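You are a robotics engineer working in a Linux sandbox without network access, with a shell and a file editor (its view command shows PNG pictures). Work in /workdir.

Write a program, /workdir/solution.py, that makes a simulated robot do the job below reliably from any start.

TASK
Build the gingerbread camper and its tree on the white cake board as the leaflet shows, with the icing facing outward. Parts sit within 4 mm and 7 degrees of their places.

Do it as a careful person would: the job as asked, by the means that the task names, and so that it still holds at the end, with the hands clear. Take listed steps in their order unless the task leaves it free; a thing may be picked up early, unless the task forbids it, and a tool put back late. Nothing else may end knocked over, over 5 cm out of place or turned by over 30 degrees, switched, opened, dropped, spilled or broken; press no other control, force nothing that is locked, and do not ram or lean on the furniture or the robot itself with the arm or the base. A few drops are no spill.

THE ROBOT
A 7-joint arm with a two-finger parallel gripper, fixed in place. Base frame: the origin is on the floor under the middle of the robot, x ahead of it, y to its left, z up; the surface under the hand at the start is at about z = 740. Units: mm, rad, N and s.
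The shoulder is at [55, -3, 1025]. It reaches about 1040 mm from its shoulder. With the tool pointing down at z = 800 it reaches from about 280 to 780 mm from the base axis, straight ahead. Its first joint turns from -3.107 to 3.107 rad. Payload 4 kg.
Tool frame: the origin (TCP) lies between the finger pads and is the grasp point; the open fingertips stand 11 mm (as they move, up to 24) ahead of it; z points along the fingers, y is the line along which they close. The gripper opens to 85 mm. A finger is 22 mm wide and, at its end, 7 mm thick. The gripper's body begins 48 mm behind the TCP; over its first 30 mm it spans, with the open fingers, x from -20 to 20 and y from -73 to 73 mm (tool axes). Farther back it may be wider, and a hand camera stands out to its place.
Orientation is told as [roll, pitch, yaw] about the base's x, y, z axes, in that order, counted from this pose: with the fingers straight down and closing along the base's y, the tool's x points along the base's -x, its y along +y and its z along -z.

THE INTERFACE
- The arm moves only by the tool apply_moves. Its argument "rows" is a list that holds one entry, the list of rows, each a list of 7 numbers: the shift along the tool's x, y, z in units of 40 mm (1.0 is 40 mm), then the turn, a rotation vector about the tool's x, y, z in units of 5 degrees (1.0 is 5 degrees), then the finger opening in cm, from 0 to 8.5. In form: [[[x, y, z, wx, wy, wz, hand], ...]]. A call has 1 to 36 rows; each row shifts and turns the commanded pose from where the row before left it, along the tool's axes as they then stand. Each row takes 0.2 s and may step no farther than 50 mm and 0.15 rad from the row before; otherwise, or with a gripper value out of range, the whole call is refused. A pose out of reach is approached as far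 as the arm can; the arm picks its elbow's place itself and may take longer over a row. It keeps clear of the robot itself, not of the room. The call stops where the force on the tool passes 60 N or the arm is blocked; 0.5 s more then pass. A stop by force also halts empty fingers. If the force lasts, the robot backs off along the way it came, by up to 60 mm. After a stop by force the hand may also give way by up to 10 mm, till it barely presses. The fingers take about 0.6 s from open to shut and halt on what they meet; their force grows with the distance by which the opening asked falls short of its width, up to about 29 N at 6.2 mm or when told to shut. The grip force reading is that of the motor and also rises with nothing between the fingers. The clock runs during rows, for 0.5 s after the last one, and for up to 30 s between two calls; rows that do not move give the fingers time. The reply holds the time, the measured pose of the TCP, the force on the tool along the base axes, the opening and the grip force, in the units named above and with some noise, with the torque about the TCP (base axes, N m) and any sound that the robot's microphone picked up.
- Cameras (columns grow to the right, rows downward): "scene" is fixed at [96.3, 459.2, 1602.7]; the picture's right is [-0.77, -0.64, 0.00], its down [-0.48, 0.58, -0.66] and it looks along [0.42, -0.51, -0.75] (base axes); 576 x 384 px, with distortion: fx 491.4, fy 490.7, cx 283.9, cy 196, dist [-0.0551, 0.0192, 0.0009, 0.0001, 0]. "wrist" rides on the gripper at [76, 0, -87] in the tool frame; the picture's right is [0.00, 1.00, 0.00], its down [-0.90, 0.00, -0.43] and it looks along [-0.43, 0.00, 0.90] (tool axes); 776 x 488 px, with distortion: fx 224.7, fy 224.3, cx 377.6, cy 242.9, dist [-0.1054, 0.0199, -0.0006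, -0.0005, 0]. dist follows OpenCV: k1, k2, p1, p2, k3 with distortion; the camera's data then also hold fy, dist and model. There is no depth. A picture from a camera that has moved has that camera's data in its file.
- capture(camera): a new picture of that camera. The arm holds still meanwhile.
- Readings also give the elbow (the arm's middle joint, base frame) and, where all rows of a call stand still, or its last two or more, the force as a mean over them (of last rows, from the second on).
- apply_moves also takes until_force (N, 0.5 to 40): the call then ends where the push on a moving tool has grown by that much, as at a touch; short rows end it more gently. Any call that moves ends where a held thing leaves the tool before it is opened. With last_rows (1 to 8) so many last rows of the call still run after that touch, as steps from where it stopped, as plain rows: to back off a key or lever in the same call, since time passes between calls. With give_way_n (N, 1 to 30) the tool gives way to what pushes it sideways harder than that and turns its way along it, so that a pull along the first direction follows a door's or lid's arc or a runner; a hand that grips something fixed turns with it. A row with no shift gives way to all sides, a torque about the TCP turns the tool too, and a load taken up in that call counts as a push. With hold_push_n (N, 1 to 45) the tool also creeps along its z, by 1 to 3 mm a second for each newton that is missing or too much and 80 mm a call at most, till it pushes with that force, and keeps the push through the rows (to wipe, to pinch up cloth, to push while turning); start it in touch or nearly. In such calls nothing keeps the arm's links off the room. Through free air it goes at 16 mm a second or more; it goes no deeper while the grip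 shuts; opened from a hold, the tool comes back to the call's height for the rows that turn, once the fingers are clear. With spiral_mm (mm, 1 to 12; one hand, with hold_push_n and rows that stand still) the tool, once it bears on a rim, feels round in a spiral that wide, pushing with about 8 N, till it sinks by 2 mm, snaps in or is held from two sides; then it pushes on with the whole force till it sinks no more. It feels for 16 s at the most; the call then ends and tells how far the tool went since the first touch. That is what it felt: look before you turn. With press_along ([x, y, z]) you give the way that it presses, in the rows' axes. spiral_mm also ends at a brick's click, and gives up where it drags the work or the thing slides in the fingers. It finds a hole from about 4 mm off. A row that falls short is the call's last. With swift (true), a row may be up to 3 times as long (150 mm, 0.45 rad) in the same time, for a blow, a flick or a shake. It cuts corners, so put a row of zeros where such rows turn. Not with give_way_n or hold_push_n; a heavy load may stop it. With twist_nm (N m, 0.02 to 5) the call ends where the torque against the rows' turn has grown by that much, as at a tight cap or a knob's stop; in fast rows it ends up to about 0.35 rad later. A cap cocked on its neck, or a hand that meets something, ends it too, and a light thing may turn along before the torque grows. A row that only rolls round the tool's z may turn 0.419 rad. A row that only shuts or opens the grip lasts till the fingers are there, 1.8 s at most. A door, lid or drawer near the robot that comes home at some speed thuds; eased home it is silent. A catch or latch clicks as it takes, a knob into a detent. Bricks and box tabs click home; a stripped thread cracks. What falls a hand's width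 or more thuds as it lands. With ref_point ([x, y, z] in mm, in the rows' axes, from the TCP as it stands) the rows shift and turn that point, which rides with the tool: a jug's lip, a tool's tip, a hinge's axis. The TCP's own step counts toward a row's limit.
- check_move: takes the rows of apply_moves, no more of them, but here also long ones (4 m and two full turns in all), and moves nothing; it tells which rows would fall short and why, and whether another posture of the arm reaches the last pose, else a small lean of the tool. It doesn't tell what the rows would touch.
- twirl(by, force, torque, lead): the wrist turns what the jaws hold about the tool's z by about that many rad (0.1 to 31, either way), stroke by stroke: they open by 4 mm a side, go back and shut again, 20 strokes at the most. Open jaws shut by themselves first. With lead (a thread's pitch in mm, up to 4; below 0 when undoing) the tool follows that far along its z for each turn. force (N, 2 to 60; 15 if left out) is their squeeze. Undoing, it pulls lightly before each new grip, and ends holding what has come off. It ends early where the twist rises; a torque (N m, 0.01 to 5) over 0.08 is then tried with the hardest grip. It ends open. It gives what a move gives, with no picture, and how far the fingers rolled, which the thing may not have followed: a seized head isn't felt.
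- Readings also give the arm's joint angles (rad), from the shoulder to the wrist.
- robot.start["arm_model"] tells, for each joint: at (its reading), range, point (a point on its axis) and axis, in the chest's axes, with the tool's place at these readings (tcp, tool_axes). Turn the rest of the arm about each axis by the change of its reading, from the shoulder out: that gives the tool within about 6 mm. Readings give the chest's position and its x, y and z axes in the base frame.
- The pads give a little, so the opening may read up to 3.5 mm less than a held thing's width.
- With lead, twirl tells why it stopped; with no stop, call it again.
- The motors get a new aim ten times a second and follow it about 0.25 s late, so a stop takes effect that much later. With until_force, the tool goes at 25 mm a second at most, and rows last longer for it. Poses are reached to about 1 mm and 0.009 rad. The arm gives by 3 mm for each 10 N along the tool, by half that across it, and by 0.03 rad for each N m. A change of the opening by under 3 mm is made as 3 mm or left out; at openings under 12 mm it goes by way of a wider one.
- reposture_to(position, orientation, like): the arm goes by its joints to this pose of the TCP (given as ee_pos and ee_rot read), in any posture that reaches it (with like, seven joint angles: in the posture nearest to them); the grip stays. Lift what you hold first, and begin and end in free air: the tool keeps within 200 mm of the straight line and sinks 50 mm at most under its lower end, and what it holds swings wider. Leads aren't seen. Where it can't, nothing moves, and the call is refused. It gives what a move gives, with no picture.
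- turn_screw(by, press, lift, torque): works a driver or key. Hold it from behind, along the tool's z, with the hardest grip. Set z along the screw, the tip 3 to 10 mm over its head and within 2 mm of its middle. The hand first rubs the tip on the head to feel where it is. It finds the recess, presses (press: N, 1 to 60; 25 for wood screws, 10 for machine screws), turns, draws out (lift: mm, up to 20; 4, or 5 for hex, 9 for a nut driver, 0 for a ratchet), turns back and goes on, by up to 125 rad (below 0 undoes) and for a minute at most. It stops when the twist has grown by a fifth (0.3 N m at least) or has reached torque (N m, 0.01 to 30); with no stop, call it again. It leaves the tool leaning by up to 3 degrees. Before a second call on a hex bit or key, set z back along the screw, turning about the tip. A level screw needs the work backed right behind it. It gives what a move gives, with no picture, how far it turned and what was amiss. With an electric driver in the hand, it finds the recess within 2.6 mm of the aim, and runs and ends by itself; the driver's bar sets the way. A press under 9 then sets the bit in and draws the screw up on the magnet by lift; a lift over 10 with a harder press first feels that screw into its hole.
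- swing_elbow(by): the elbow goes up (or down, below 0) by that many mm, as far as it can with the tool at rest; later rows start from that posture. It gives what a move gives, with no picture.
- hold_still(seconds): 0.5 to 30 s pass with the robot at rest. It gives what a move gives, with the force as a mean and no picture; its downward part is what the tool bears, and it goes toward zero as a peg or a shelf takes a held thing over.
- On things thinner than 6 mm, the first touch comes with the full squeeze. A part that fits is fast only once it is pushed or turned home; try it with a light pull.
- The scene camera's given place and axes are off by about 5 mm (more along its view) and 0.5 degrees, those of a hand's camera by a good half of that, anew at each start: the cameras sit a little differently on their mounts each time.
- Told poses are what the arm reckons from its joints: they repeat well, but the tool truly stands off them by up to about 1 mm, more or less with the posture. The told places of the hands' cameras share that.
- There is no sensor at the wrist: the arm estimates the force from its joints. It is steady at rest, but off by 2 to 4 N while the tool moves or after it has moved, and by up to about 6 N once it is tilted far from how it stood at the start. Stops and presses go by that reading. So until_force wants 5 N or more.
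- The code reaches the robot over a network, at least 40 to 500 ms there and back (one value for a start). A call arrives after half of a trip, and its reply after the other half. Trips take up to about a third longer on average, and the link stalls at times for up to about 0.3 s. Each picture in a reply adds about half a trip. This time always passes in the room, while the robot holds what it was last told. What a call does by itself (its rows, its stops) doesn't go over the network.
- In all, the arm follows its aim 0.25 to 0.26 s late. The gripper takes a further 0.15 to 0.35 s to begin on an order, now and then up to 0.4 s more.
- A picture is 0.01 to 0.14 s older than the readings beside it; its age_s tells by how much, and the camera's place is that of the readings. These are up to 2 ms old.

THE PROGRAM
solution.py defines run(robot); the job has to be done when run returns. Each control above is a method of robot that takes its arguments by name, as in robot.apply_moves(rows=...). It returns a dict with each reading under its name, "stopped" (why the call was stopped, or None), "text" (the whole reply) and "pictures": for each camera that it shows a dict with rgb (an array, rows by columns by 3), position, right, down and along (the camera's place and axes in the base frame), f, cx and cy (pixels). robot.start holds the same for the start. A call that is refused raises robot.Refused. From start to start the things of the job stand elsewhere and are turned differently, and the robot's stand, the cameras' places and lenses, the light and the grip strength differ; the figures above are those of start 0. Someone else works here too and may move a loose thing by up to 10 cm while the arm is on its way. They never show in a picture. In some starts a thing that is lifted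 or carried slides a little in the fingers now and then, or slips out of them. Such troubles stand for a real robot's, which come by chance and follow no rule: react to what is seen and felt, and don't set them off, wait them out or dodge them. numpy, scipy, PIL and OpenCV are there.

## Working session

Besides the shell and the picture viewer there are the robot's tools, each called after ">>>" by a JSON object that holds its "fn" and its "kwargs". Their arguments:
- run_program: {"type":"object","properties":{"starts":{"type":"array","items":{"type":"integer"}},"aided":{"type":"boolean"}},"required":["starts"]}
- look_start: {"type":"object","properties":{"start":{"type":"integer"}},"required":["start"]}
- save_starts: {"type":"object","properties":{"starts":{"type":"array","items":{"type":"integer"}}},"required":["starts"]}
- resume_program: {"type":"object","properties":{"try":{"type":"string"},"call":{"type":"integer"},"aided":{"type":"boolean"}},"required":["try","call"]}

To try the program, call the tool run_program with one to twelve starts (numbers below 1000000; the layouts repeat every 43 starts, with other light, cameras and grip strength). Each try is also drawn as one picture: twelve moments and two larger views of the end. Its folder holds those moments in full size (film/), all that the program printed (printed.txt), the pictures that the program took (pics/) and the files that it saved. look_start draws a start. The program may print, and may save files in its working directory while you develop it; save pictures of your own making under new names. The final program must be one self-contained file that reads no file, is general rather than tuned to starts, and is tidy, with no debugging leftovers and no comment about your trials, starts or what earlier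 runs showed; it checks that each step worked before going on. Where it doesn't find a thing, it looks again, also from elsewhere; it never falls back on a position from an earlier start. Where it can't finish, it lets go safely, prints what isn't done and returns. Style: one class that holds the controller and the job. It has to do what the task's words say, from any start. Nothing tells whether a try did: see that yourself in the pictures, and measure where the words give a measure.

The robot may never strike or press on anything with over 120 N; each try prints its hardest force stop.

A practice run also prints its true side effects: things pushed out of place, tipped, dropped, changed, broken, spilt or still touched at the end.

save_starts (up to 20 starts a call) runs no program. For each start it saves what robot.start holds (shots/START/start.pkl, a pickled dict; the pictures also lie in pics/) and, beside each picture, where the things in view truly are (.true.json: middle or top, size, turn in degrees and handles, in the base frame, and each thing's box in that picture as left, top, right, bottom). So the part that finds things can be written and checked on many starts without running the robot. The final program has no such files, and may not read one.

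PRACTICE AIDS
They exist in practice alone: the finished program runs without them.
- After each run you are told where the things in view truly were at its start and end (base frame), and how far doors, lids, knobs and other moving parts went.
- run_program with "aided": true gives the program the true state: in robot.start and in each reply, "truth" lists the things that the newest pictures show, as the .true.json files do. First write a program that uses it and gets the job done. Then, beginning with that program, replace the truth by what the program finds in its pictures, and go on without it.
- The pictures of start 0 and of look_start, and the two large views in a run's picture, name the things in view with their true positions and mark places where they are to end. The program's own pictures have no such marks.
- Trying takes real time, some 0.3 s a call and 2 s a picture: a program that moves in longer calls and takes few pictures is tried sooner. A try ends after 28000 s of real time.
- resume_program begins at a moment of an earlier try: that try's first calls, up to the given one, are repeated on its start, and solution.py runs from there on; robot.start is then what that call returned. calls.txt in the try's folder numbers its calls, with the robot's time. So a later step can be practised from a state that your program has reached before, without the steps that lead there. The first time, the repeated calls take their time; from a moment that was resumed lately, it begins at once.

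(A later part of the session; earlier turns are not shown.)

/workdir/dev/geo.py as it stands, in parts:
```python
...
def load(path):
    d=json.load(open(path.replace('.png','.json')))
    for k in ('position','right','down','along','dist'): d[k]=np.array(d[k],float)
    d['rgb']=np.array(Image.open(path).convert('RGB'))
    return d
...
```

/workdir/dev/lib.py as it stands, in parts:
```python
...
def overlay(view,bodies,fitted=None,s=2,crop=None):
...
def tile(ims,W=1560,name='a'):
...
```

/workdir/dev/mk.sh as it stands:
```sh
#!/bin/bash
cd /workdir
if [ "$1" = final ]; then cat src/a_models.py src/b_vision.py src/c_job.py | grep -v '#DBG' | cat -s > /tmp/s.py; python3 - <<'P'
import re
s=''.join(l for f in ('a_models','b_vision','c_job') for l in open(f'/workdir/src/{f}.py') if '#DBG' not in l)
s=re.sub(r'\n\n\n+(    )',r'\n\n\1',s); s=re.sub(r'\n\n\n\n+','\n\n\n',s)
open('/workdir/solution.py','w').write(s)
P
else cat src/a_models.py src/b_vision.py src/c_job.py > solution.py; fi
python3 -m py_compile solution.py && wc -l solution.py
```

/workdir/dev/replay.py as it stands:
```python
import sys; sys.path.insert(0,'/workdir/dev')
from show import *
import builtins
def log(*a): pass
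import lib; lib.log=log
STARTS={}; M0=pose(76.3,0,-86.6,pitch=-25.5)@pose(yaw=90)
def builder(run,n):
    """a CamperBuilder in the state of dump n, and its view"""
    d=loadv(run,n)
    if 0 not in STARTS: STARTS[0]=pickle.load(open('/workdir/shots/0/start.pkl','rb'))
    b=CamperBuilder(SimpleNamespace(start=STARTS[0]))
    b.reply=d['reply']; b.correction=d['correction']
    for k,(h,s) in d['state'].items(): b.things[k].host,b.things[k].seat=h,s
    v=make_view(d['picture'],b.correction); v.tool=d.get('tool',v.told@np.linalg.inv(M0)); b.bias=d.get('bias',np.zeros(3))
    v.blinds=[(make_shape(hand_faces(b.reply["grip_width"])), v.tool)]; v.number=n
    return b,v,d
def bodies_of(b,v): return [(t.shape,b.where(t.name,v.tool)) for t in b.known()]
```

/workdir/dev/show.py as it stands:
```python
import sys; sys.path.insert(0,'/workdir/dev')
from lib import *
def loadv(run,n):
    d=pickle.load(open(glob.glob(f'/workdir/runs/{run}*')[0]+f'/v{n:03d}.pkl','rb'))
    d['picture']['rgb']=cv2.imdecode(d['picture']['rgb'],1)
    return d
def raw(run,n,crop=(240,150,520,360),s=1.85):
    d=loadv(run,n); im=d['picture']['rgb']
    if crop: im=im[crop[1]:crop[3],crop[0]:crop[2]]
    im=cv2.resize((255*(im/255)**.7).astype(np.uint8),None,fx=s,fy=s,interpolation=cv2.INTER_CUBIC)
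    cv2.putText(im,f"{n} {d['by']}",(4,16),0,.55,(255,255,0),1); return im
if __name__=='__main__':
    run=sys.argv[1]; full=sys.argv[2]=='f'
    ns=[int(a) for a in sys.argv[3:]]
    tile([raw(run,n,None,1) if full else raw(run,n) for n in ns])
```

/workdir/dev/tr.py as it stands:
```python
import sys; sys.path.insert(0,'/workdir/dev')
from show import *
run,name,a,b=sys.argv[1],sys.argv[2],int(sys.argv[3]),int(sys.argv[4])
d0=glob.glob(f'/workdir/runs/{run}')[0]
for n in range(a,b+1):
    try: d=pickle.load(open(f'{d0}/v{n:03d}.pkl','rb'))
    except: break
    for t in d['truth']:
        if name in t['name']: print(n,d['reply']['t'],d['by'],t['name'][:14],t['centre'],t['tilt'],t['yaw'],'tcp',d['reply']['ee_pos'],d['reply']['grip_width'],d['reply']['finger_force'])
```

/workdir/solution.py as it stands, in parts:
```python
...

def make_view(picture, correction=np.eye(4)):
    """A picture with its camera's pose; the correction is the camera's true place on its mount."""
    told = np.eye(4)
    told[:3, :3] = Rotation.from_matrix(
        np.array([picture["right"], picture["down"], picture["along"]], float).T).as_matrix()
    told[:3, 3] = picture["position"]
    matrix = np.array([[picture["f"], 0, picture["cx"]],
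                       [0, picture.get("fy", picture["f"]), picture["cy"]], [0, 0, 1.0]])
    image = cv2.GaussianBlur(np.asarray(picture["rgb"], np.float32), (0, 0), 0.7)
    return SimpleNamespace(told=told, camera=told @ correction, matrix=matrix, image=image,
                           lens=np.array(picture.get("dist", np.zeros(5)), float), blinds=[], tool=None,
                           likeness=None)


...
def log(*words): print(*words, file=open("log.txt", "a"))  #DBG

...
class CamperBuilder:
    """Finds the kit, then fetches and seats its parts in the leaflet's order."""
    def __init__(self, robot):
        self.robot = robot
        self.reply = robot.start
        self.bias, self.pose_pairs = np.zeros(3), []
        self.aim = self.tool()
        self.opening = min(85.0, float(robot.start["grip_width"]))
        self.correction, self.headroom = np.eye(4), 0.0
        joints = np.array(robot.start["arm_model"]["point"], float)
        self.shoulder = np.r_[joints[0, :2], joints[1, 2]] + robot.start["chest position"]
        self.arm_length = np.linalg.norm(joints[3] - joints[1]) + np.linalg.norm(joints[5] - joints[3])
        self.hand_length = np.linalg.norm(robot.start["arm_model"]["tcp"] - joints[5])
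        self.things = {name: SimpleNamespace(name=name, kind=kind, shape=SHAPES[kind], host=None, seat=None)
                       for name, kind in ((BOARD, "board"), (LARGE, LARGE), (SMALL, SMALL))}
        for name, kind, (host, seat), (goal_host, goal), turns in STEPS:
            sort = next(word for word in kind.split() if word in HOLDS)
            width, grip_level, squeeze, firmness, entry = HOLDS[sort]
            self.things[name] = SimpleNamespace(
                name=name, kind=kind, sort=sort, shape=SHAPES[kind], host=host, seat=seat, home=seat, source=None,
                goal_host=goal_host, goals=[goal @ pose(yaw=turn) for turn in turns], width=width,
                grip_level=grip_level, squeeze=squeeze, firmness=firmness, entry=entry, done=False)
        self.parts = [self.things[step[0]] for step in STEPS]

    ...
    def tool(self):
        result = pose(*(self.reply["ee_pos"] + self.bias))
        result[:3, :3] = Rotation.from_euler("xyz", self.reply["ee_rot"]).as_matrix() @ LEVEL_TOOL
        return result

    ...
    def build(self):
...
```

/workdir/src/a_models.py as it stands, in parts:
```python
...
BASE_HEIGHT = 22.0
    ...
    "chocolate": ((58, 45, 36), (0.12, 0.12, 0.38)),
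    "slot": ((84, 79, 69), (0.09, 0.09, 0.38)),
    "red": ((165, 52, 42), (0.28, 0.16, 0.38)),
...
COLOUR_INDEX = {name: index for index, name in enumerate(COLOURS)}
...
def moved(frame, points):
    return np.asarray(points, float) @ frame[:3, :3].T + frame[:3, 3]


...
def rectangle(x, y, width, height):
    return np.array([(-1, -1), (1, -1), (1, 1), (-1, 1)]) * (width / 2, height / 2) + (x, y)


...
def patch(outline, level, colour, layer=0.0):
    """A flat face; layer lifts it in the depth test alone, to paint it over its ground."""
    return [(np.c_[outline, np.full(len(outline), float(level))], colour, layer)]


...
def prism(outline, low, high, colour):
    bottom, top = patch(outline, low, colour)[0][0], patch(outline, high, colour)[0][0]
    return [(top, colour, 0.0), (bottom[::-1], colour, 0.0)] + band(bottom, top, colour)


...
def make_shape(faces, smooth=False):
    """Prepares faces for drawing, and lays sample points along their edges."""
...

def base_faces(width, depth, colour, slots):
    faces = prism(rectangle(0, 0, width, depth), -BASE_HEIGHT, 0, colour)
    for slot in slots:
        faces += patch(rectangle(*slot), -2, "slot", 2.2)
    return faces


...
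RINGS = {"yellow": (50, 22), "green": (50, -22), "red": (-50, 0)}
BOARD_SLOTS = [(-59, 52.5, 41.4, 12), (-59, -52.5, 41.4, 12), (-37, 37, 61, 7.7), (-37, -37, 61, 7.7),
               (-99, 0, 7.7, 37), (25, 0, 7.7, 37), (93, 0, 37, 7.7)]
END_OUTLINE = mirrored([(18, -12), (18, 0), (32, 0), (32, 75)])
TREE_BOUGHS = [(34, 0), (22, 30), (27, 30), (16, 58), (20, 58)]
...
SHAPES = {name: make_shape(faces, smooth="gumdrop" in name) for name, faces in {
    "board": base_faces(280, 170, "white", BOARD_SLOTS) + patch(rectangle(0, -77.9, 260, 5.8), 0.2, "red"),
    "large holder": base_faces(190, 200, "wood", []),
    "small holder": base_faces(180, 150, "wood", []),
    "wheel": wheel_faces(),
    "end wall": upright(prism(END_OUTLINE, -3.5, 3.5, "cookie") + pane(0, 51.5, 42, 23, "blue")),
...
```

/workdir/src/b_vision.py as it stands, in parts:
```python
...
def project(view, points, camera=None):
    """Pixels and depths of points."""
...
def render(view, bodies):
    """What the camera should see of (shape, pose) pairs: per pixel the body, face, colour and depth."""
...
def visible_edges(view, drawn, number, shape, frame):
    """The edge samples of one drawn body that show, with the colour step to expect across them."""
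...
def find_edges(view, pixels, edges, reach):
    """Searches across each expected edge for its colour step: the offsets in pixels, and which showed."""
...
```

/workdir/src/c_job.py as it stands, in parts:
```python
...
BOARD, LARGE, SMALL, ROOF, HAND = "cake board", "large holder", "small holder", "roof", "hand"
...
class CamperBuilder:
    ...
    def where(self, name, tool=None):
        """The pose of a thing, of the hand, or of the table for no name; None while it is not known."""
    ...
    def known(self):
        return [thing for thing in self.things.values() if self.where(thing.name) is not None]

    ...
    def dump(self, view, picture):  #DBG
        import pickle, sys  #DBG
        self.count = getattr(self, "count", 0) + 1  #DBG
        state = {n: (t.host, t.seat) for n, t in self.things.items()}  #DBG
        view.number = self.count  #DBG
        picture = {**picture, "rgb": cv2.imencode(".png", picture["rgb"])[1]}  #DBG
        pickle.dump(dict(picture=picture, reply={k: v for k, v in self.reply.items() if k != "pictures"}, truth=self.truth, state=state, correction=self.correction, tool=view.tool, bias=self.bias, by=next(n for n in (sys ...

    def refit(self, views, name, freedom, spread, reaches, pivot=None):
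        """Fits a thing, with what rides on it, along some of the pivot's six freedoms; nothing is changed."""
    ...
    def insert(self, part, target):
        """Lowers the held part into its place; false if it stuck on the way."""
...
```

```bash
cd /workdir; python3 dev/judge.py '035_*'; grep -A42 "STEP yellow" runs/035_start17/log.txt | cut -c1-190; grep -A40 "STEP review" runs/035_start17/log.txt | cut -c1-190; grep -h feel runs/035_start17/log.txt | paste - - - | head -8 | cut -c1-200
```

```text
035_start17 BAD red gum off 4 yaw 0 tilt 0 worst 3.8 closings 20 maxF 7.0 views 95
     [pointed tree] PICK FAILED
035_start45 OK worst 1.8 closings 27 maxF 3.5 views 92
     in-hand: [(40, 'window side', [0.0, -0.6, 1.2], 4)]
STEP yellow gumdrop 396.9
   plan yellow gumdrop: cost 0.1 roof heading 60 pitch 0 lean 0 goal 9
   v57 fit small holder: [-0.09  0.17 -0.09] +-[0.1  0.09 0.08] share 0.88 n 385 colour 0.88 area 24938 least 0.76
   v57 fit yellow gumdrop: [-0.2  -0.28] +-[0.36 0.37] share 1.00 n 27 colour 0.97 area 235 least 1.00
   v58 fit small holder: [ 0.19 -0.33 -0.02] +-[0.07 0.06 0.06] share 0.79 n 320 colour 0.90 area 58008 least 0.55
   v58 fit yellow gumdrop: [-0.14 -0.12] +-[0.19 0.2 ] share 1.00 n 41 colour 0.97 area 545 least 1.00
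   v59 fit yellow gumdrop: [-0.25 -0.02] +-[0.15 0.19] share 1.00 n 52 colour 0.94 area 845 least 1.00
   grip asked 15.95 gap 16.3 force 1.5 [-0.1, 0.3, -1.0]
   closed 16.3 2.5 [-0.2, 0.3, -0.9] [-0.77 -0.54 -0.45  0.11 -0.11 -0.17]
   lifted 16.3 1.9 [-0.3, -0.8, -2.8]
   v60 fit cake board: [-0.08  0.1  -0.03] +-[0.07 0.05 0.04] share 0.88 n 872 colour 0.82 area 35572 least 0.77
   v60 fit roof: [ 0.14 -0.24  0.08] +-[0.08 0.08 0.1 ] share 0.83 n 402 colour 0.74 area 11398 least 0.73
   v61 fit cake board: [ 0.17  0.15 -0.03] +-[0.06 0.05 0.04] share 0.86 n 797 colour 0.83 area 40903 least 0.74
   v61 fit roof: [ 0.16 -0.01  0.02] +-[0.08 0.08 0.1 ] share 0.80 n 367 colour 0.71 area 11991 least 0.68
   feel gumdrop above [-1.6, -0.2, -0.3] [0.4 0.1 6.9]
   feel gumdrop down [-1.6, 0.0, 0.3] [ 0.5 -0.  -0.3]
   seated [-0.63  0.15 -0.08] [-2.0, -1.3, -1.1] 16.3 2.3
   v62 fit yellow gumdrop: [0.6  0.09] +-[0.34 0.37] share 0.86 n 19 colour 0.95 area 502 least 0.80
STEP green gumdrop 438.7
   plan green gumdrop: cost 0.1 roof heading 60 pitch 0 lean 0 goal 9
   v63 fit small holder: [-0.24  0.49  0.08] +-[0.1  0.08 0.08] share 0.86 n 370 colour 0.88 area 27774 least 0.77
   v63 fit green gumdrop: [-0.44 -0.26] +-[0.41 0.46] share 1.00 n 27 colour 0.80 area 237 least 1.00
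   v64 fit small holder: [-0.17 -0.17  0.06] +-[0.07 0.07 0.06] share 0.79 n 292 colour 0.89 area 62317 least 0.51
   v64 fit green gumdrop: [ 0.04 -0.12] +-[0.19 0.2 ] share 1.00 n 41 colour 0.88 area 537 least 1.00
   v65 fit green gumdrop: [ 0.3  -0.27] +-[0.15 0.18] share 1.00 n 52 colour 0.88 area 845 least 1.00
   grip asked 15.95 gap 16.3 force 0.7 [-1.8, 0.7, 1.4]
   grip asked 15.60 gap 16.3 force 2.2 [-1.7, 0.7, 1.2]
   closed 16.3 2.1 [-1.9, 0.7, 1.1] [-0.1   0.08 -0.14 -0.17  0.29  0.03]
   lifted 16.3 2.2 [-3.8, 0.1, -2.1]
   v66 fit cake board: [-0.08 -0.27  0.01] +-[0.07 0.05 0.04] share 0.85 n 837 colour 0.84 area 31642 least 0.74
   v66 fit roof: [ 0.2  -0.1  -0.29] +-[0.09 0.13 0.13] share 0.75 n 304 colour 0.75 area 7775 least 0.68
   v67 fit cake board: [-0.05 -0.09  0.01] +-[0.07 0.05 0.04] share 0.85 n 783 colour 0.84 area 35641 least 0.76
   v67 fit roof: [ 0.16 -0.22  0.09] +-[0.09 0.15 0.14] share 0.69 n 221 colour 0.73 area 7619 least 0.66
   feel gumdrop above [-2.6, 0.1, 0.2] [-0.4  0.2  7.6]
   feel gumdrop down [-3.3, 0.2, 0.6] [-0.4  0.3 -0. ]
   seated [-0.18  0.31  0.2 ] [-2.2, -0.7, -0.6] 16.3 2.4
   v68 fit green gumdrop: [ 0.02 -0.3 ] +-[0.28 0.31] share 0.95 n 20 colour 0.92 area 522 least 0.93
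STEP red gumdrop 479.6
   plan red gumdrop: cost 0.0 roof heading 60 pitch 0 lean 0 goal 9
   v69 fit small holder: [ 0.56  0.24 -0.15] +-[0.12 0.09 0.09] share 0.89 n 333 colour 0.89 area 21801 least 0.83
   v69 fit red gumdrop: [-0.43 -0.39] +-[0.37 0.38] share 1.00 n 27 colour 0.93 area 232 least 1.00
   v70 fit small holder: [-0.09 -0.83  0.05] +-[0.07 0.07 0.06] share 0.77 n 282 colour 0.89 area 45595 least 0.59
   v70 fit red gumdrop: [-0.13 -0.09] +-[0.18 0.2 ] share 1.00 n 41 colour 0.96 area 530 least 1.00
STEP review 0
   v92 fit cake board: [0.51 0.24 0.05] +-[0.08 0.05 0.05] share 0.88 n 889 colour 0.82 area 36148 least 0.82
   v95 fit first wheel: [0. 0. 0.] +-[2. 2. 2.] share 0.00 n 0 colour 0.00 area 0 least 0.00
   v95 fit second wheel: [0. 0. 0.] +-[2. 2. 2.] share 0.00 n 0 colour 0.00 area 0 least 0.00
   v95 fit rear wall: [0. 0. 0.] +-[2. 2. 2.] share 0.00 n 0 colour 0.00 area 0 least 0.00
   v95 fit front wall: [0. 0. 0.] +-[2. 2. 2.] share 0.00 n 0 colour 0.08 area 1 least 0.00
   v95 fit window side: [ 0.83 -0.62  0.36] +-[0.25 0.28 1.4 ] share 0.96 n 55 colour 0.97 area 885 least 0.95
   v95 fit door side: [-1.08  0.9  -0.32] +-[0.33 0.34 1.62] share 0.96 n 46 colour 0.98 area 884 least 0.94
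   v95 fit roof: [ 0.35 -0.15  0.04] +-[0.06 0.05 0.16] share 0.91 n 1476 colour 0.80 area 49440 least 0.90
   v95 fit yellow gumdrop: [-1.11  0.64  0.35] +-[0.39 0.4  1.82] share 0.67 n 34 colour 0.96 area 942 least 0.57
   v95 fit green gumdrop: [1.09 0.33 0.44] +-[0.38 0.37 1.78] share 0.80 n 35 colour 0.90 area 958 least 0.68
   v95 fit red gumdrop: [ 0.24  0.45 -0.26] +-[0.24 0.57 1.43] share 0.93 n 67 colour 0.94 area 1079 least 0.87
   v95 fit forked tree: [ 0.52  0.24 -0.58] +-[0.51 0.17 1.5 ] share 0.81 n 100 colour 0.74 area 1041 least 0.78
   v95 fit pointed tree: [-0.18  0.18 -1.92] +-[0.15 0.46 1.12] share 0.92 n 228 colour 0.73 area 3459 least 0.93
   feel wheel above [-1.1, -0.9, -0.1] [-0.4  0.2 16.1]	   feel wheel half [-0.8, 0.4, 1.1] [ 0.1 -0.1  3.3]	   feel wheel down [-0.7, -0.1, 1.0] [-0.4  0.2  0.6]
   feel wheel above [-1.2, -0.1, -1.1] [ 0.2  0.  16.1]	   feel wheel half [-3.4, -1.4, 0.5] [-0.   0.   3.8]	   feel wheel down [-3.3, -0.3, -0.4] [ 0.2 -0.1  0.3]
   feel wall above [-3.2, -0.5, -0.3] [ 0.4  0.2 15. ]	   feel wall half [0.1, -0.4, -0.2] [ 0.2 -0.2  2.6]	   feel wall down [-0.1, -2.2, -1.2] [ 0.6 -0.   0.2]
   feel wall above [-1.3, 1.3, 0.6] [ 0.5  0.3 14.5]	   feel wall half [-2.1, 1.0, 0.5] [ 0.1 -0.   3. ]	   feel wall down [-2.5, 2.2, 1.6] [ 0.2 -0.   0.1]
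   feel side above [-1.1, 2.0, -0.1] [-0.2 -0.3 15.1]	   feel side half [-2.4, -0.9, 0.2] [ 0.3 -0.3  3.3]	   feel side down [-2.2, -0.6, 0.1] [ 0.1 -0.4  0.1]
   feel side above [-4.1, -0.6, -3.2] [ 0.5 -0.1 14.9]	   feel side half [-2.6, -0.6, -2.4] [-0.  -0.2  3. ]	   feel side down [-2.1, 0.2, -1.7] [-0.  -0.2  0.6]
   feel roof above [-1.7, -0.3, -1.0] [-0.4 -0.2 12. ]	   feel roof half [-1.6, -1.2, -1.3] [-0.4 -0.1  3.1]	   feel roof down [-1.8, -1.3, 0.0] [ 0.1 -0.3 -0.1]
   feel gumdrop above [-1.6, -0.2, -0.3] [0.4 0.1 6.9]	   feel gumdrop down [-1.6, 0.0, 0.3] [ 0.5 -0.  -0.3]	   feel gumdrop above [-2.6, 0.1, 0.2] [-0.4  0.2  7.6]
```

```bash
cd /workdir; grep -A75 "STEP red" runs/035_start17/log.txt | cut -c1-160; python3 dev/tr.py 035_start17 "red gum" 69 95 | cut -c1-120 | awk 'NR<9 || NR%6==0';  python3 dev/tr.py 035_start17 "roof" 50 95 | cut -c1-120 | awk 'NR%5==0'; python3 dev/tr.py 035_start17 "pointed" 80 92 | cut -c1-140
```

```text
STEP red gumdrop 479.6
   plan red gumdrop: cost 0.0 roof heading 60 pitch 0 lean 0 goal 9
   v69 fit small holder: [ 0.56  0.24 -0.15] +-[0.12 0.09 0.09] share 0.89 n 333 colour 0.89 area 21801 least 0.83
   v69 fit red gumdrop: [-0.43 -0.39] +-[0.37 0.38] share 1.00 n 27 colour 0.93 area 232 least 1.00
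   v70 fit small holder: [-0.09 -0.83  0.05] +-[0.07 0.07 0.06] share 0.77 n 282 colour 0.89 area 45595 least 0.59
   v70 fit red gumdrop: [-0.13 -0.09] +-[0.18 0.2 ] share 1.00 n 41 colour 0.96 area 530 least 1.00
   v71 fit red gumdrop: [-0.02  0.1 ] +-[0.15 0.18] share 1.00 n 52 colour 0.93 area 836 least 1.00
   grip asked 15.95 gap 16.3 force 1.2 [-4.5, 0.2, -1.2]
   grip asked 15.60 gap 16.3 force 2.6 [-4.6, 0.3, -1.3]
   closed 16.3 2.6 [-4.6, 0.3, -1.3] [ 0.03  0.04  0.36 -0.11 -0.23 -0.09]
   lifted 16.3 2.7 [-2.6, -0.6, -2.5]
   v72 fit cake board: [1.01 0.14 0.07] +-[0.06 0.04 0.04] share 0.85 n 887 colour 0.88 area 49227 least 0.80
   v72 fit roof: [ 0.1  -0.25  0.08] +-[0.06 0.05 0.07] share 0.84 n 617 colour 0.84 area 29378 least 0.82
   v73 fit cake board: [-0.06  0.33 -0.07] +-[0.05 0.04 0.04] share 0.84 n 849 colour 0.88 area 57920 least 0.76
   v73 fit roof: [ 0.09 -0.07 -0.02] +-[0.05 0.05 0.06] share 0.82 n 597 colour 0.83 area 37095 least 0.82
   feel gumdrop above [-2.1, -1.1, -0.2] [-0.2  0.2  6.8]
   feel gumdrop down [-2.9, -0.9, -0.2] [-0.1 -0.1  0.4]
   seated [-0.09 -0.15  0.4 ] [-2.9, -0.9, -0.2] 16.3 2.5
   v74 fit red gumdrop: [ 0.1  -0.03] +-[0.31 0.37] share 0.95 n 21 colour 0.94 area 520 least 0.94
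STEP forked tree 515.1
   plan forked tree: cost 0.3 cake board heading 0 pitch 0 lean 0 goal 0
   v75 fit small holder: [-0.27  0.61 -0.04] +-[0.12 0.09 0.09] share 0.83 n 276 colour 0.90 area 24461 least 0.73
   v75 fit forked tree: [-0.85 -0.01] +-[0.38 0.18] share 0.78 n 62 colour 0.75 area 634 least 0.77
   v76 fit small holder: [0.12 0.17 0.05] +-[0.1  0.08 0.08] share 0.84 n 265 colour 0.91 area 32859 least 0.73
   v76 fit forked tree: [-0.46 -0.17] +-[0.3  0.15] share 0.73 n 55 colour 0.81 area 890 least 0.62
   v77 fit forked tree: [-0.71 -0.32] +-[0.26 0.12] share 0.76 n 61 colour 0.80 area 1758 least 0.76
   grip asked 6.55 gap 6.9 force 3.0 [-1.8, 0.8, 0.2]
   closed 6.9 3.0 [-1.8, 0.8, 0.2] [-0.44 -0.6  -0.44  0.11  0.11 -0.04]
   lifted 6.9 2.9 [-2.5, 0.2, -2.4]
   v78 fit cake board: [-0.42  0.28 -0.1 ] +-[0.14 0.12 0.09] share 0.93 n 469 colour 0.80 area 12913 least 0.90
   v79 fit cake board: [-0.17 -0.47  0.04] +-[0.12 0.16 0.1 ] share 0.96 n 268 colour 0.88 area 19196 least 0.92
   v80 fit cake board: [-0.42  0.07  0.05] +-[0.11 0.17 0.1 ] share 0.96 n 226 colour 0.84 area 20879 least 0.94
   feel forked above [-2.1, 0.2, -2.0] [ 0.   0.1 15. ]
   feel forked half [-2.4, -0.2, 0.3] [-0.6 -0.5  3.4]
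   feel forked down [-3.1, -0.5, 0.2] [-0.2 -0.5  0.4]
   seated [ 0.03 -0.21 -0.02] [-2.7, -0.5, 0.0] 6.9 2.6
   v81 fit forked tree: [-0.77 -0.06 -0.63  0.33 -1.75 -0.16] +-[0.64 0.67 2.34 0.55 1.21 0.92] share 0.93 n 72 colour 0.74 area 910 least 0.85
STEP pointed tree 560.0
   plan pointed tree: cost 0.5 cake board heading 0 pitch 0 lean 0 goal 1
   v82 fit small holder: [ 2.63 -0.46  0.06] +-[0.19 0.16 0.15] share 0.66 n 186 colour 0.91 area 15009 least 0.49
   v82 fit pointed tree: [-0.01 -0.25] +-[1.   0.26] share 0.32 n 16 colour 0.82 area 540 least 0.17
   PICK FAILED
   v83 fit small holder: [-2.78  0.28 -0.13] +-[0.12 0.12 0.11] share 0.90 n 229 colour 0.90 area 20431 least 0.83
   v84 fit small holder: [0.38 0.12 0.07] +-[0.12 0.1  0.09] share 0.87 n 235 colour 0.91 area 24583 least 0.82
   v84 fit pointed tree: [-0.16  0.01] +-[0.61 0.15] share 0.63 n 49 colour 0.79 area 568 least 0.33
   plan pointed tree: cost 0.5 cake board heading 0 pitch 0 lean 0 goal 1
   v85 fit small holder: [-0.04 -0.06  0.  ] +-[0.15 0.15 0.14] share 0.75 n 212 colour 0.91 area 14700 least 0.64
   v85 fit pointed tree: [-0.35  0.01] +-[0.49 0.23] share 0.60 n 30 colour 0.78 area 538 least 0.63
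   v86 fit small holder: [-0.05 -0.23  0.  ] +-[0.15 0.16 0.14] share 0.71 n 203 colour 0.91 area 16515 least 0.59
   v86 fit pointed tree: [ 0.08 -0.17] +-[0.39 0.19] share 0.60 n 30 colour 0.83 area 697 least 0.63
   v87 fit pointed tree: [ 0.25 -0.27] +-[0.37 0.14] share 0.63 n 33 colour 0.81 area 1230 least 0.70
   grip asked 6.55 gap 7.1 force 4.1 [-1.5, 1.9, 0.1]
   closed 7.1 4.1 [-1.5, 1.9, 0.1] [-0.11 -0.1   0.2   0.4  -0.    0.08]
   lifted 6.9 4.7 [-2.5, 0.1, -3.3]
   v88 fit cake board: [ 0.86 -0.24  0.01] +-[0.1  0.06 0.05] share 0.87 n 1070 colour 0.79 area 24057 least 0.84
   v89 fit cake board: [-0.36 -0.17  0.02] +-[0.09 0.05 0.05] share 0.85 n 1163 colour 0.78 area 29619 least 0.82
   v90 fit cake board: [-0.12  0.22 -0.03] +-[0.08 0.05 0.04] share 0.82 n 1187 colour 0.78 area 34338 least 0.77
   feel pointed above [-1.2, 0.4, -0.1] [ 0.   0.2 74.9]
   feel pointed half [-2.9, -0.6, -0.3] [ 0.   0.4 26.8]
   feel pointed down [-2.3, 1.5, 1.9] [0.1 0.1 0. ]
   seated [0.11 0.12 0.  ] [-2.3, 1.5, 1.9] 6.9 4.3
   v91 fit pointed tree: [-1.01 -0.02 -0.51  0.01  0.4   0.25] +-[0.69 1.38 2.77 0.83 0.86 2.23] share 0.93 n 39 colour 0.82 area 752 least 0.91
STEP review 0
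   v92 fit cake board: [0.51 0.24 0.05] +-[0.08 0.05 0.05] share 0.88 n 889 colour 0.82 area 36148 least 0.82
   v95 fit first wheel: [0. 0. 0.] +-[2. 2. 2.] share 0.00 n 0 colour 0.00 area 0 least 0.00
   v95 fit second wheel: [0. 0. 0.] +-[2. 2. 2.] share 0.00 n 0 colour 0.00 area 0 least 0.00
   v95 fit rear wall: [0. 0. 0.] +-[2. 2. 2.] share 0.00 n 0 colour 0.00 area 0 least 0.00
   v95 fit front wall: [0. 0. 0.] +-[2. 2. 2.] share 0.00 n 0 colour 0.08 area 1 least 0.00
   v95 fit window side: [ 0.83 -0.62  0.36] +-[0.25 0.28 1.4 ] share 0.96 n 55 colour 0.97 area 885 least 0.95
   v95 fit door side: [-1.08  0.9  -0.32] +-[0.33 0.34 1.62] share 0.96 n 46 colour 0.98 area 884 least 0.94
   v95 fit roof: [ 0.35 -0.15  0.04] +-[0.06 0.05 0.16] share 0.91 n 1476 colour 0.80 area 49440 least 0.90
   v95 fit yellow gumdrop: [-1.11  0.64  0.35] +-[0.39 0.4  1.82] share 0.67 n 34 colour 0.96 area 942 least 0.57
   v95 fit green gumdrop: [1.09 0.33 0.44] +-[0.38 0.37 1.78] share 0.80 n 35 colour 0.90 area 958 least 0.68
   v95 fit red gumdrop: [ 0.24  0.45 -0.26] +-[0.24 0.57 1.43] share 0.93 n 67 colour 0.94 area 1079 least 0.87
   v95 fit forked tree: [ 0.52  0.24 -0.58] +-[0.51 0.17 1.5 ] share 0.81 n 100 colour 0.74 area 1041 least 0.78
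   v95 fit pointed tree: [-0.18  0.18 -1.92] +-[0.15 0.46 1.12] share 0.92 n 228 colour 0.73 area 3459 least 0.93
69 483.4 dump red gumdrop [103.0, -537.0, 772.0] 0 -145.0 tcp [102.6, -535.8, 915.8] 29.9 0.0
70 488.1 dump red gumdrop [103.0, -537.0, 772.0] 0 -145.0 tcp [102.8, -537.5, 827.2] 29.9 0.0
71 492.4 dump red gumdrop [103.0, -537.0, 772.0] 0 -145.0 tcp [102.2, -536.6, 792.5] 29.9 0.1
72 504.5 dump red gumdrop [360.0, -353.0, 890.0] 0 -119.0 tcp [359.0, -352.7, 910.6] 16.3 2.4
73 506.6 dump red gumdrop [360.0, -354.0, 868.0] 0 -119.0 tcp [359.7, -353.3, 888.9] 16.3 2.5
74 515.1 dump red gumdrop [361.0, -354.0, 861.0] 0 -119.0 tcp [360.1, -353.7, 917.2] 29.9 0.2
75 518.9 dump red gumdrop [361.0, -354.0, 861.0] 0 -119.0 tcp [242.0, -561.7, 916.3] 21.2 0.0
76 521.5 dump red gumdrop [361.0, -354.0, 861.0] 0 -119.0 tcp [242.4, -561.2, 880.1] 21.2 0.1
80 544.5 dump red gumdrop [361.0, -354.0, 861.0] 0 -119.0 tcp [517.8, -438.4, 843.9] 6.9 2.6
86 583.5 dump red gumdrop [361.0, -354.0, 861.0] 0 -119.0 tcp [167.0, -614.5, 888.2] 20.7 0.0
92 627.2 dump red gumdrop [361.0, -354.0, 861.0] 0 -119.0 tcp [392.3, -435.5, 953.5] 20.7 0.0
54 381.2 dump roof cookie [403.0, -376.0, 889.0] 0 -29.0 tcp [403.6, -376.1, 910.8] 26.0 6.7
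59 411.0 dump roof cookie [403.0, -376.0, 855.0] 0 -29.0 tcp [147.4, -506.4, 791.8] 30.8 0.1
64 446.8 dump roof cookie [403.0, -376.0, 855.0] 0 -29.0 tcp [192.8, -474.8, 826.8] 30.4 0.1
69 483.4 dump roof cookie [404.0, -377.0, 855.0] 0 -29.0 tcp [102.6, -535.8, 915.8] 29.9 0.0
74 515.1 dump roof cookie [404.0, -377.0, 855.0] 0 -29.0 tcp [360.1, -353.7, 917.2] 29.9 0.2
79 542.6 dump roof cookie [404.0, -377.0, 855.0] 0 -29.0 tcp [518.3, -438.4, 864.5] 6.9 3.1
84 575.1 dump roof cookie [404.0, -377.0, 855.0] 0 -29.0 tcp [107.8, -625.6, 932.8] 20.7 0.1
89 598.5 dump roof cookie [404.0, -377.0, 855.0] 0 -29.0 tcp [517.8, -438.4, 957.3] 6.9 4.3
94 634.1 dump roof cookie [404.0, -377.0, 855.0] 0 -29.0 tcp [394.8, -350.1, 982.6] 20.7 0.0
80 544.5 dump pointed tree c [167.0, -614.0, 796.0] 0 -145.0 tcp [517.8, -438.4, 843.9] 6.9 2.6
81 560.0 dump pointed tree c [167.0, -614.0, 796.0] 0 -145.0 tcp [516.8, -437.8, 878.8] 20.7 0.0
82 565.2 dump pointed tree c [167.0, -614.0, 796.0] 0 -145.0 tcp [166.6, -614.0, 915.3] 20.7 0.0
83 573.3 dump pointed tree c [167.0, -614.0, 796.0] 0 -145.0 tcp [117.7, -565.0, 952.4] 20.7 0.2
84 575.1 dump pointed tree c [167.0, -614.0, 796.0] 0 -145.0 tcp [107.8, -625.6, 932.8] 20.7 0.1
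85 581.3 dump pointed tree c [167.0, -614.0, 796.0] 0 -145.0 tcp [167.0, -614.7, 915.9] 20.7 0.1
86 583.5 dump pointed tree c [167.0, -614.0, 796.0] 0 -145.0 tcp [167.0, -614.5, 888.2] 20.7 0.0
87 588.0 dump pointed tree c [167.0, -614.0, 796.0] 0 -145.0 tcp [166.6, -614.6, 847.2] 20.7 0.0
88 596.0 dump pointed tree c [516.0, -437.0, 939.0] 0 -118.0 tcp [516.2, -437.5, 990.2] 6.9 4.1
89 598.5 dump pointed tree c [518.0, -438.0, 906.0] 0 -119.0 tcp [517.8, -438.4, 957.3] 6.9 4.3
90 600.5 dump pointed tree c [518.0, -438.0, 885.0] 1 -118.0 tcp [517.2, -438.4, 935.9] 6.9 4.4
91 620.5 dump pointed tree c [517.0, -438.0, 809.0] 0 -119.0 tcp [516.8, -438.4, 902.7] 20.7 0.1
92 627.2 dump pointed tree c [517.0, -438.0, 809.0] 0 -119.0 tcp [392.3, -435.5, 953.5] 20.7 0.0
```

```bash
cd /workdir; sed -i 's/sys._getframe(k).f_code.co_name for k in (2, 3)/sys._getframe(k).f_code.co_name for k in (3, 4)/' src/c_job.py; python3 dev/tr.py 035_start45 "window" 36 43 | cut -c1-140; cat > tmp/s1.py <<'P'
import sys; sys.path.insert(0,'/workdir/dev')
from replay import *
S=make_shape(base_faces(180,150,'wood',[(-46,-10,41.4,12),(46,-10,41.4,12),(-46,45,37,7.7),(46,45,69,7.7)]))
L=make_shape(base_faces(190,200,'wood',[(0,0,61,7.7),(0,-75,61,7.7),(48,75,37,7.7),(-48,75,37,7.7)]))
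ims=[]
for run,n,name in (('035_start17',82,SMALL),('035_start17',88,SMALL),('035_start45',44,LARGE),('035_start17',84,SMALL)):
    b,v,d=builder(run,n); b.things[SMALL].shape=S; b.things[LARGE].shape=L
    if n==88: b,v,d=builder('035_start45',76); b.things[SMALL].shape=S
    fit=b.refit([v],name,[0,1,5],[10,10,5],[8,5,3,2]); b.things[name].seat=fit.seat; print(fit.values.round(2),fit.share,fit.colour,fit.least_share)
    bod=bodies_of(b,v); k=[i for i,t in enumerate(b.known()) if t.name==name]
    ims.append(overlay(v,bod,k,2,(200,70,580,350)))
    r=render(v,bod); m=(r.colour[r.label]==COLOUR_INDEX['slot'])&(r.body[r.label]==k[0]); m=cv2.erode(m.astype(np.uint8),np.ones((4,4)))>0
    w=(r.colour[r.label]==COLOUR_INDEX['wood'])
    if m.sum(): print('slot',np.percentile(v.image[m],[10,50,90],axis=0).round(),'wood',np.median(v.image[w],axis=0))
tile(ims)
P
python3 tmp/s1.py
```

```text
36 250.2 dump window side co [656.0, -137.0, 801.0] 0 40.0 tcp [500.7, -463.9, 845.7] 6.8 2.5
37 261.9 dump window side co [656.0, -137.0, 801.0] 0 40.0 tcp [500.6, -463.6, 884.4] 20.9 0.1
38 267.6 dump window side co [656.0, -137.0, 801.0] 0 40.0 tcp [656.7, -136.6, 899.7] 20.9 0.0
39 272.7 dump window side co [656.0, -137.0, 801.0] 0 40.0 tcp [656.3, -136.6, 845.4] 20.9 0.0
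40 284.4 dump window side co [576.0, -459.0, 944.0] 4 37.0 tcp [574.0, -457.7, 988.2] 6.8 2.8
41 287.7 dump window side co [575.0, -458.0, 892.0] 1 37.0 tcp [574.4, -457.5, 934.9] 6.8 2.6
42 292.0 dump window side co [574.0, -457.0, 817.0] 1 37.0 tcp [573.7, -457.4, 861.0] 6.8 2.6
43 307.3 dump window side co [572.0, -456.0, 801.0] 0 37.0 tcp [571.8, -456.3, 899.7] 20.9 0.2
[ 2.24 -0.57  0.45] 0.752411575562701 0.8040402295011856 0.6011045439266525
slot [[60. 45. 28.]
 [76. 57. 37.]
 [90. 67. 43.]] wood [189.06749 150.94202 103.78081]
[-0.1  -0.12 -0.  ] 0.8611825192802056 0.7927902895801165 0.7823387968034955
slot [[ 70.  50.  28.]
 [ 88.  64.  39.]
 [104.  77.  51.]] wood [175.75554 137.9248   91.43019]
[-0.27  0.14 -0.02] 0.9320843091334895 0.8019593854246831 0.8346086159532474
slot [[50. 35. 18.]
 [60. 41. 22.]
 [73. 54. 36.]] wood [171.26471 132.63008  86.74103]
[0.36 0.14 0.05] 0.8328804347826086 0.80867815963936 0.7420842326812885
slot [[ 90.  69.  47.]
 [ 99.  76.  54.]
 [107.  82.  58.]] wood [217.87569 172.98116 122.28464]
```

View /workdir/tmp/a.png

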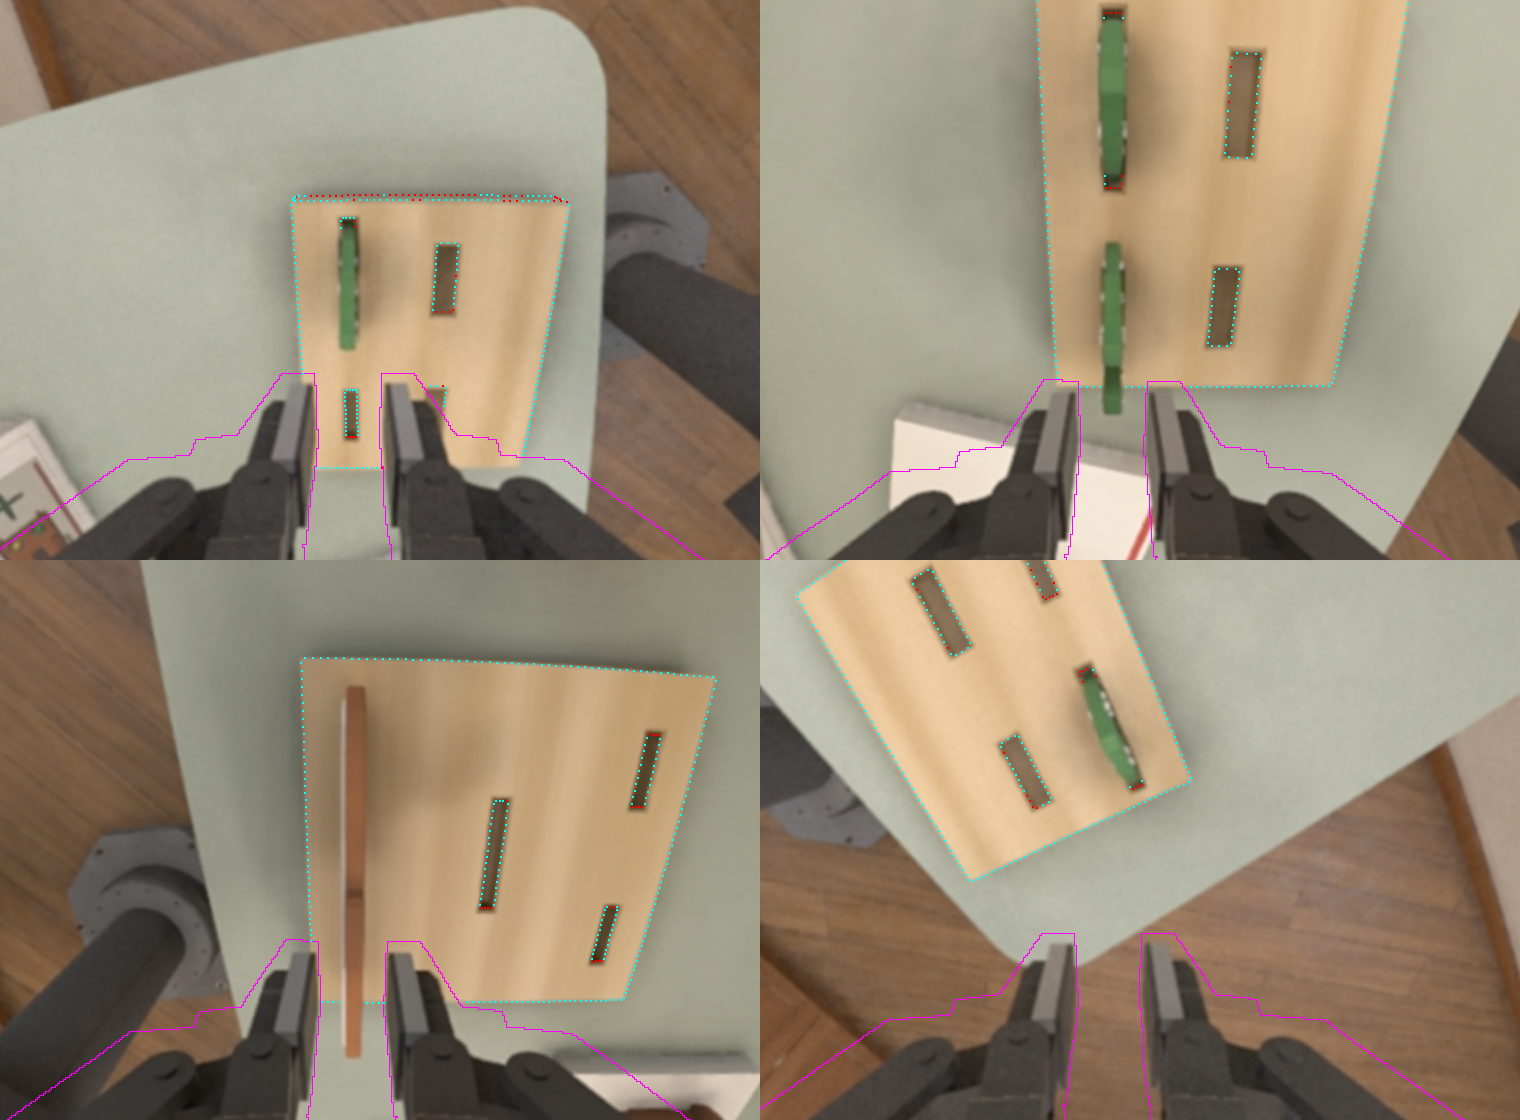

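```bash
cd /workdir; python3 - <<'P'
p='/workdir/src/a_models.py'; s=open(p).read()
s=s.replace('''    "slot": (''','''    "groove": ((70, 54, 34), (0.10, 0.14, 0.40)),
    "slot": (''')
s=s.replace('''def base_faces(width, depth, colour, slots):
    faces = prism(rectangle(0, 0, width, depth), -BASE_HEIGHT, 0, colour)
    for slot in slots:
        faces += patch(rectangle(*slot), -2, "slot", 2.2)
    return faces
''','''def board_faces():
    slots = [(-59, 52.5, 41.4, 12), (-59, -52.5, 41.4, 12), (-37, 37, 61, 7.7), (-37, -37, 61, 7.7),
             (-99, 0, 7.7, 37), (25, 0, 7.7, 37), (93, 0, 37, 7.7)]
    faces = prism(rectangle(0, 0, 280, 170), -BASE_HEIGHT, 0, "white") + patch(rectangle(0, -77.9, 260, 5.8), 0.2, "red")
    return faces + [face for slot in slots for face in patch(rectangle(*slot), -2, "slot", 2.2)]


def holder_faces(width, depth, grooves):
    faces = prism(rectangle(0, 0, width, depth), -BASE_HEIGHT, 0, "wood")
    return faces + [face for groove in grooves for face in patch(rectangle(*groove), 0, "groove", 0.2)]
''')
s=s.replace('''BOARD_SLOTS = [(-59, 52.5, 41.4, 12), (-59, -52.5, 41.4, 12), (-37, 37, 61, 7.7), (-37, -37, 61, 7.7),
               (-99, 0, 7.7, 37), (25, 0, 7.7, 37), (93, 0, 37, 7.7)]
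''','')
s=s.replace('''    "board": base_faces(280, 170, "white", BOARD_SLOTS) + patch(rectangle(0, -77.9, 260, 5.8), 0.2, "red"),
    "large holder": base_faces(190, 200, "wood", []),
    "small holder": base_faces(180, 150, "wood", []),
''','''    "board": board_faces(),
    "large holder": holder_faces(190, 200, [(0, 0, 64, 11), (0, -75, 64, 11), (48, 75, 40, 11), (-48, 75, 40, 11)]),
    "small holder": holder_faces(180, 150, [(-46, -10, 44, 15), (46, -10, 44, 15), (-46, 45, 40, 11), (46, 45, 72, 11)]),
''')
open(p,'w').write(s)
P
cat > tmp/s2.py <<'P'
import sys,collections; sys.path.insert(0,'/workdir/dev')
from replay import *
R=collections.defaultdict(list)
for run in ('035_start17','035_start45'):
  for n in range(8,90):
    d=loadv(run,n)
    b,v,d=builder(run,n)
    for name in (SMALL,LARGE):
        if b.where(name) is None or np.linalg.norm(b.where(name)[:2,3]-v.camera[:2,3])>150: continue
        fit=b.refit([v],name,[0,1,5],[10,10,5],[8,5,3,2]); b.things[name].seat=fit.seat
        R[name,'fit'].append([*fit.values,fit.share,fit.least_share,fit.colour])
        bod=bodies_of(b,v); k=[i for i,t in enumerate(b.known()) if t.name==name][0]
        e=visible_edges(v,render(v,bod),k,*bod[k]); px,dep=project(v,moved(bod[k][1],e.points)); off,ok=find_edges(v,px,e,3)
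        G=[(0, 0, 64, 11), (0, -75, 64, 11), (48, 75, 40, 11), (-48, 75, 40, 11)] if name==LARGE else [(-46, -10, 44, 15), (46, -10, 44, 15), (-46, 45, 40, 11), (46, 45, 72, 11)]
        for p,o,z,g in zip(e.points,off,dep,ok):
            for j,(x,y,w,h) in enumerate(G):
                if g and abs(p[0]-x)<w/2+.1 and abs(p[1]-y)<h/2+.1: R[name,str(j)+('end' if abs(p[0]-x)>w/2-.1 else 'side')].append(o*z/v.matrix[0,0])
for k in sorted(R):
    a=np.array(R[k])
    if k[1]=='fit': print(k,np.percentile(a,[0,50,100],axis=0).round(2).tolist())
    else: print(k,len(a),np.percentile(a,[25,50,75]).round(2))
P
python3 tmp/s2.py
```

```text
('large holder', '0end') 69 [-0.37  0.49  1.18]
('large holder', '0side') 291 [-0.54  0.13  0.43]
('large holder', '1end') 24 [0.54 0.95 1.31]
('large holder', '1side') 187 [0.1  0.25 0.38]
('large holder', '2end') 153 [0.   0.88 1.18]
('large holder', '2side') 302 [-1.48 -0.39  0.17]
('large holder', '3end') 99 [0.03 0.61 1.08]
('large holder', '3side') 199 [-1.86 -0.5   0.04]
('large holder', 'fit') [[-0.58, -0.85, -0.31, 0.6, 0.36, 0.57], [-0.02, -0.01, 0.0, 0.79, 0.71, 0.7], [0.45, 0.54, 0.15, 0.92, 0.89, 0.93]]
('small holder', '0end') 283 [-1.53 -0.42  0.23]
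('small holder', '0side') 914 [-1.09 -0.47 -0.15]
('small holder', '1end') 299 [-1.07 -0.42  0.27]
('small holder', '1side') 982 [-0.97 -0.4  -0.04]
('small holder', '2end') 164 [-0.69  0.67  1.05]
('small holder', '2side') 528 [-0.56  0.1   0.24]
('small holder', '3end') 433 [-0.24  0.42  1.06]
('small holder', '3side') 833 [-0.29  0.06  0.27]
('small holder', 'fit') [[-2.78, -0.93, -0.17, 0.67, 0.3, 0.78], [0.03, -0.04, -0.01, 0.82, 0.68, 0.9], [0.58, 0.7, 0.1, 0.93, 0.89, 0.93]]
```

```bash
cd /workdir; sed -i 's/\[(0, 0, 64, 11), (0, -75, 64, 11), (48, 75, 40, 11), (-48, 75, 40, 11)\]/[(0, 0, 65, 11), (0, -75, 65, 11), (48, 75, 41, 11), (-48, 75, 41, 11)]/; s/\[(-46, -10, 44, 15), (46, -10, 44, 15), (-46, 45, 40, 11), (46, 45, 72, 11)\]/[(-46, -10, 43, 14), (46, -10, 43, 14), (-46, 45, 41, 11), (46, 45, 73, 11)]/' src/a_models.py; ls dev; grep -n -A32 "^def run" runs/027_start19/solution.py | tail -36; awk '/capture/{n++; if(n==67||n==66) print n, $0}' runs/025_start17/calls.txt; grep -c capture runs/025_start17/calls.txt; ls runs/025_start17/v*.pkl | wc -l
```

```text
b1.py
b2.py
b3.py
b4.py
b_vision_v2.py
base.py
bundle.py
c_job_v1.py
c_job_v2.py
gap.py
geo.py
grips.py
ih.py
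judge.py
leaf.py
lib.py
mk.sh
replay.py
show.py
t1.py
t2.py
t3.py
t4.py
t5.py
t6.py
t7.py
t8.py
t9.py
tl.py
tr.py
truth.py
2:def run(robot):
3-    r=robot.start
4-    op=2.42
5-    print('start',r['t'],r['grip_width'],r['finger_force'],r['ee_pos'])
6-    from scipy.spatial.transform import Rotation
7-    R=Rotation.from_euler('xyz',r['ee_rot']).as_matrix()@np.diag([-1.,1,-1])
8-    s=(R.T@[0,0,3.0])/40
9-    r=robot.apply_moves(rows=[[[*s,0,0,0,op]]*6])
10-    print(r['t'],r['grip_width'],r['finger_force'],r['ee_pos'],r['stopped'])
11-    r=robot.capture(camera='wrist')
12-    print([ (t['name'],t['centre']) for t in r['truth'] if 'roof' in t['name']])
66 220 335.5 s capture
67 222 340.4 s capture
110
110
```

```bash
cd /workdir; ls shots | tr '\n' ' '; cat > dev/mkres.py <<'P'
"""dev only: solution.py that resumes from dump N of a run; prints the call number"""
import sys,pickle,base64,subprocess,re,glob
run,n=sys.argv[1],int(sys.argv[2]); extra=open(sys.argv[3]).read() if len(sys.argv)>3 else ''
subprocess.run(['/workdir/dev/mk.sh'])
d=pickle.load(open(f'/workdir/runs/{run}/v{n:03d}.pkl','rb'))
s=pickle.load(open(f"/workdir/shots/{int(run.split('start')[1])%43}/start.pkl",'rb'))
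L=open(f'/workdir/runs/{run}/log.txt').read().split('\n'); step=None
for l in L:
    if l.startswith('STEP'): step=' '.join(l.split()[1:-1])
    if re.match(rf'\s+v{n} ',l): break
blob=base64.b64encode(pickle.dumps(dict(state=d['state'],correction=d['correction'],bias=d['bias'],reply=d['reply'],step=step,start={k:s[k] for k in ('arm_model','chest position')}))).decode()
open('/workdir/solution.py','a').write(f'''

def run(robot):
    import pickle, base64
    d = pickle.loads(base64.b64decode("{blob}"))
    b = CamperBuilder(SimpleNamespace(start={{**d["reply"], **d["start"]}}))
    b.robot, b.correction, b.bias = robot, d["correction"], d["bias"]
    b.aim = b.tool()
    for k, (h, s) in d["state"].items(): b.things[k].host, b.things[k].seat = h, s
    names = [p.name for p in b.parts]
    todo = b.parts[names.index(d["step"]):]
    for p in b.parts: p.done = p not in todo
    b.parts = todo
    b.find_kit = lambda: None
'''+''.join('    '+l+'\n' for l in extra.split('\n'))+'''
    b.build()
''')
caps=[l.split()[0] for l in open(f'/workdir/runs/{run}/calls.txt') if 'capture' in l]
print('step',step,'call',caps[n-1],'(if no scene pictures were taken)',len(caps),len(glob.glob(f'/workdir/runs/{run}/v*.pkl')))
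P
echo 'b.parts = b.parts[:1]; b.review = lambda: None' > tmp/x1.py; python3 dev/mkres.py 025_start17 67 tmp/x1.py
```

```text
0 1 10 11 12 13 14 15 16 17 18 19 2 3 4 5 6 7 8 9 1337 solution.pyTraceback (most recent call last):
  File "/workdir/dev/mkres.py", line 11, in <module>
    blob=base64.b64encode(pickle.dumps(dict(state=d['state'],correction=d['correction'],bias=d['bias'],reply=d['reply'],step=step,start={k:s[k] for k in ('arm_model','chest position')}))).decode()
                                                                                             ~^^^^^^^^
KeyError: 'bias'
```

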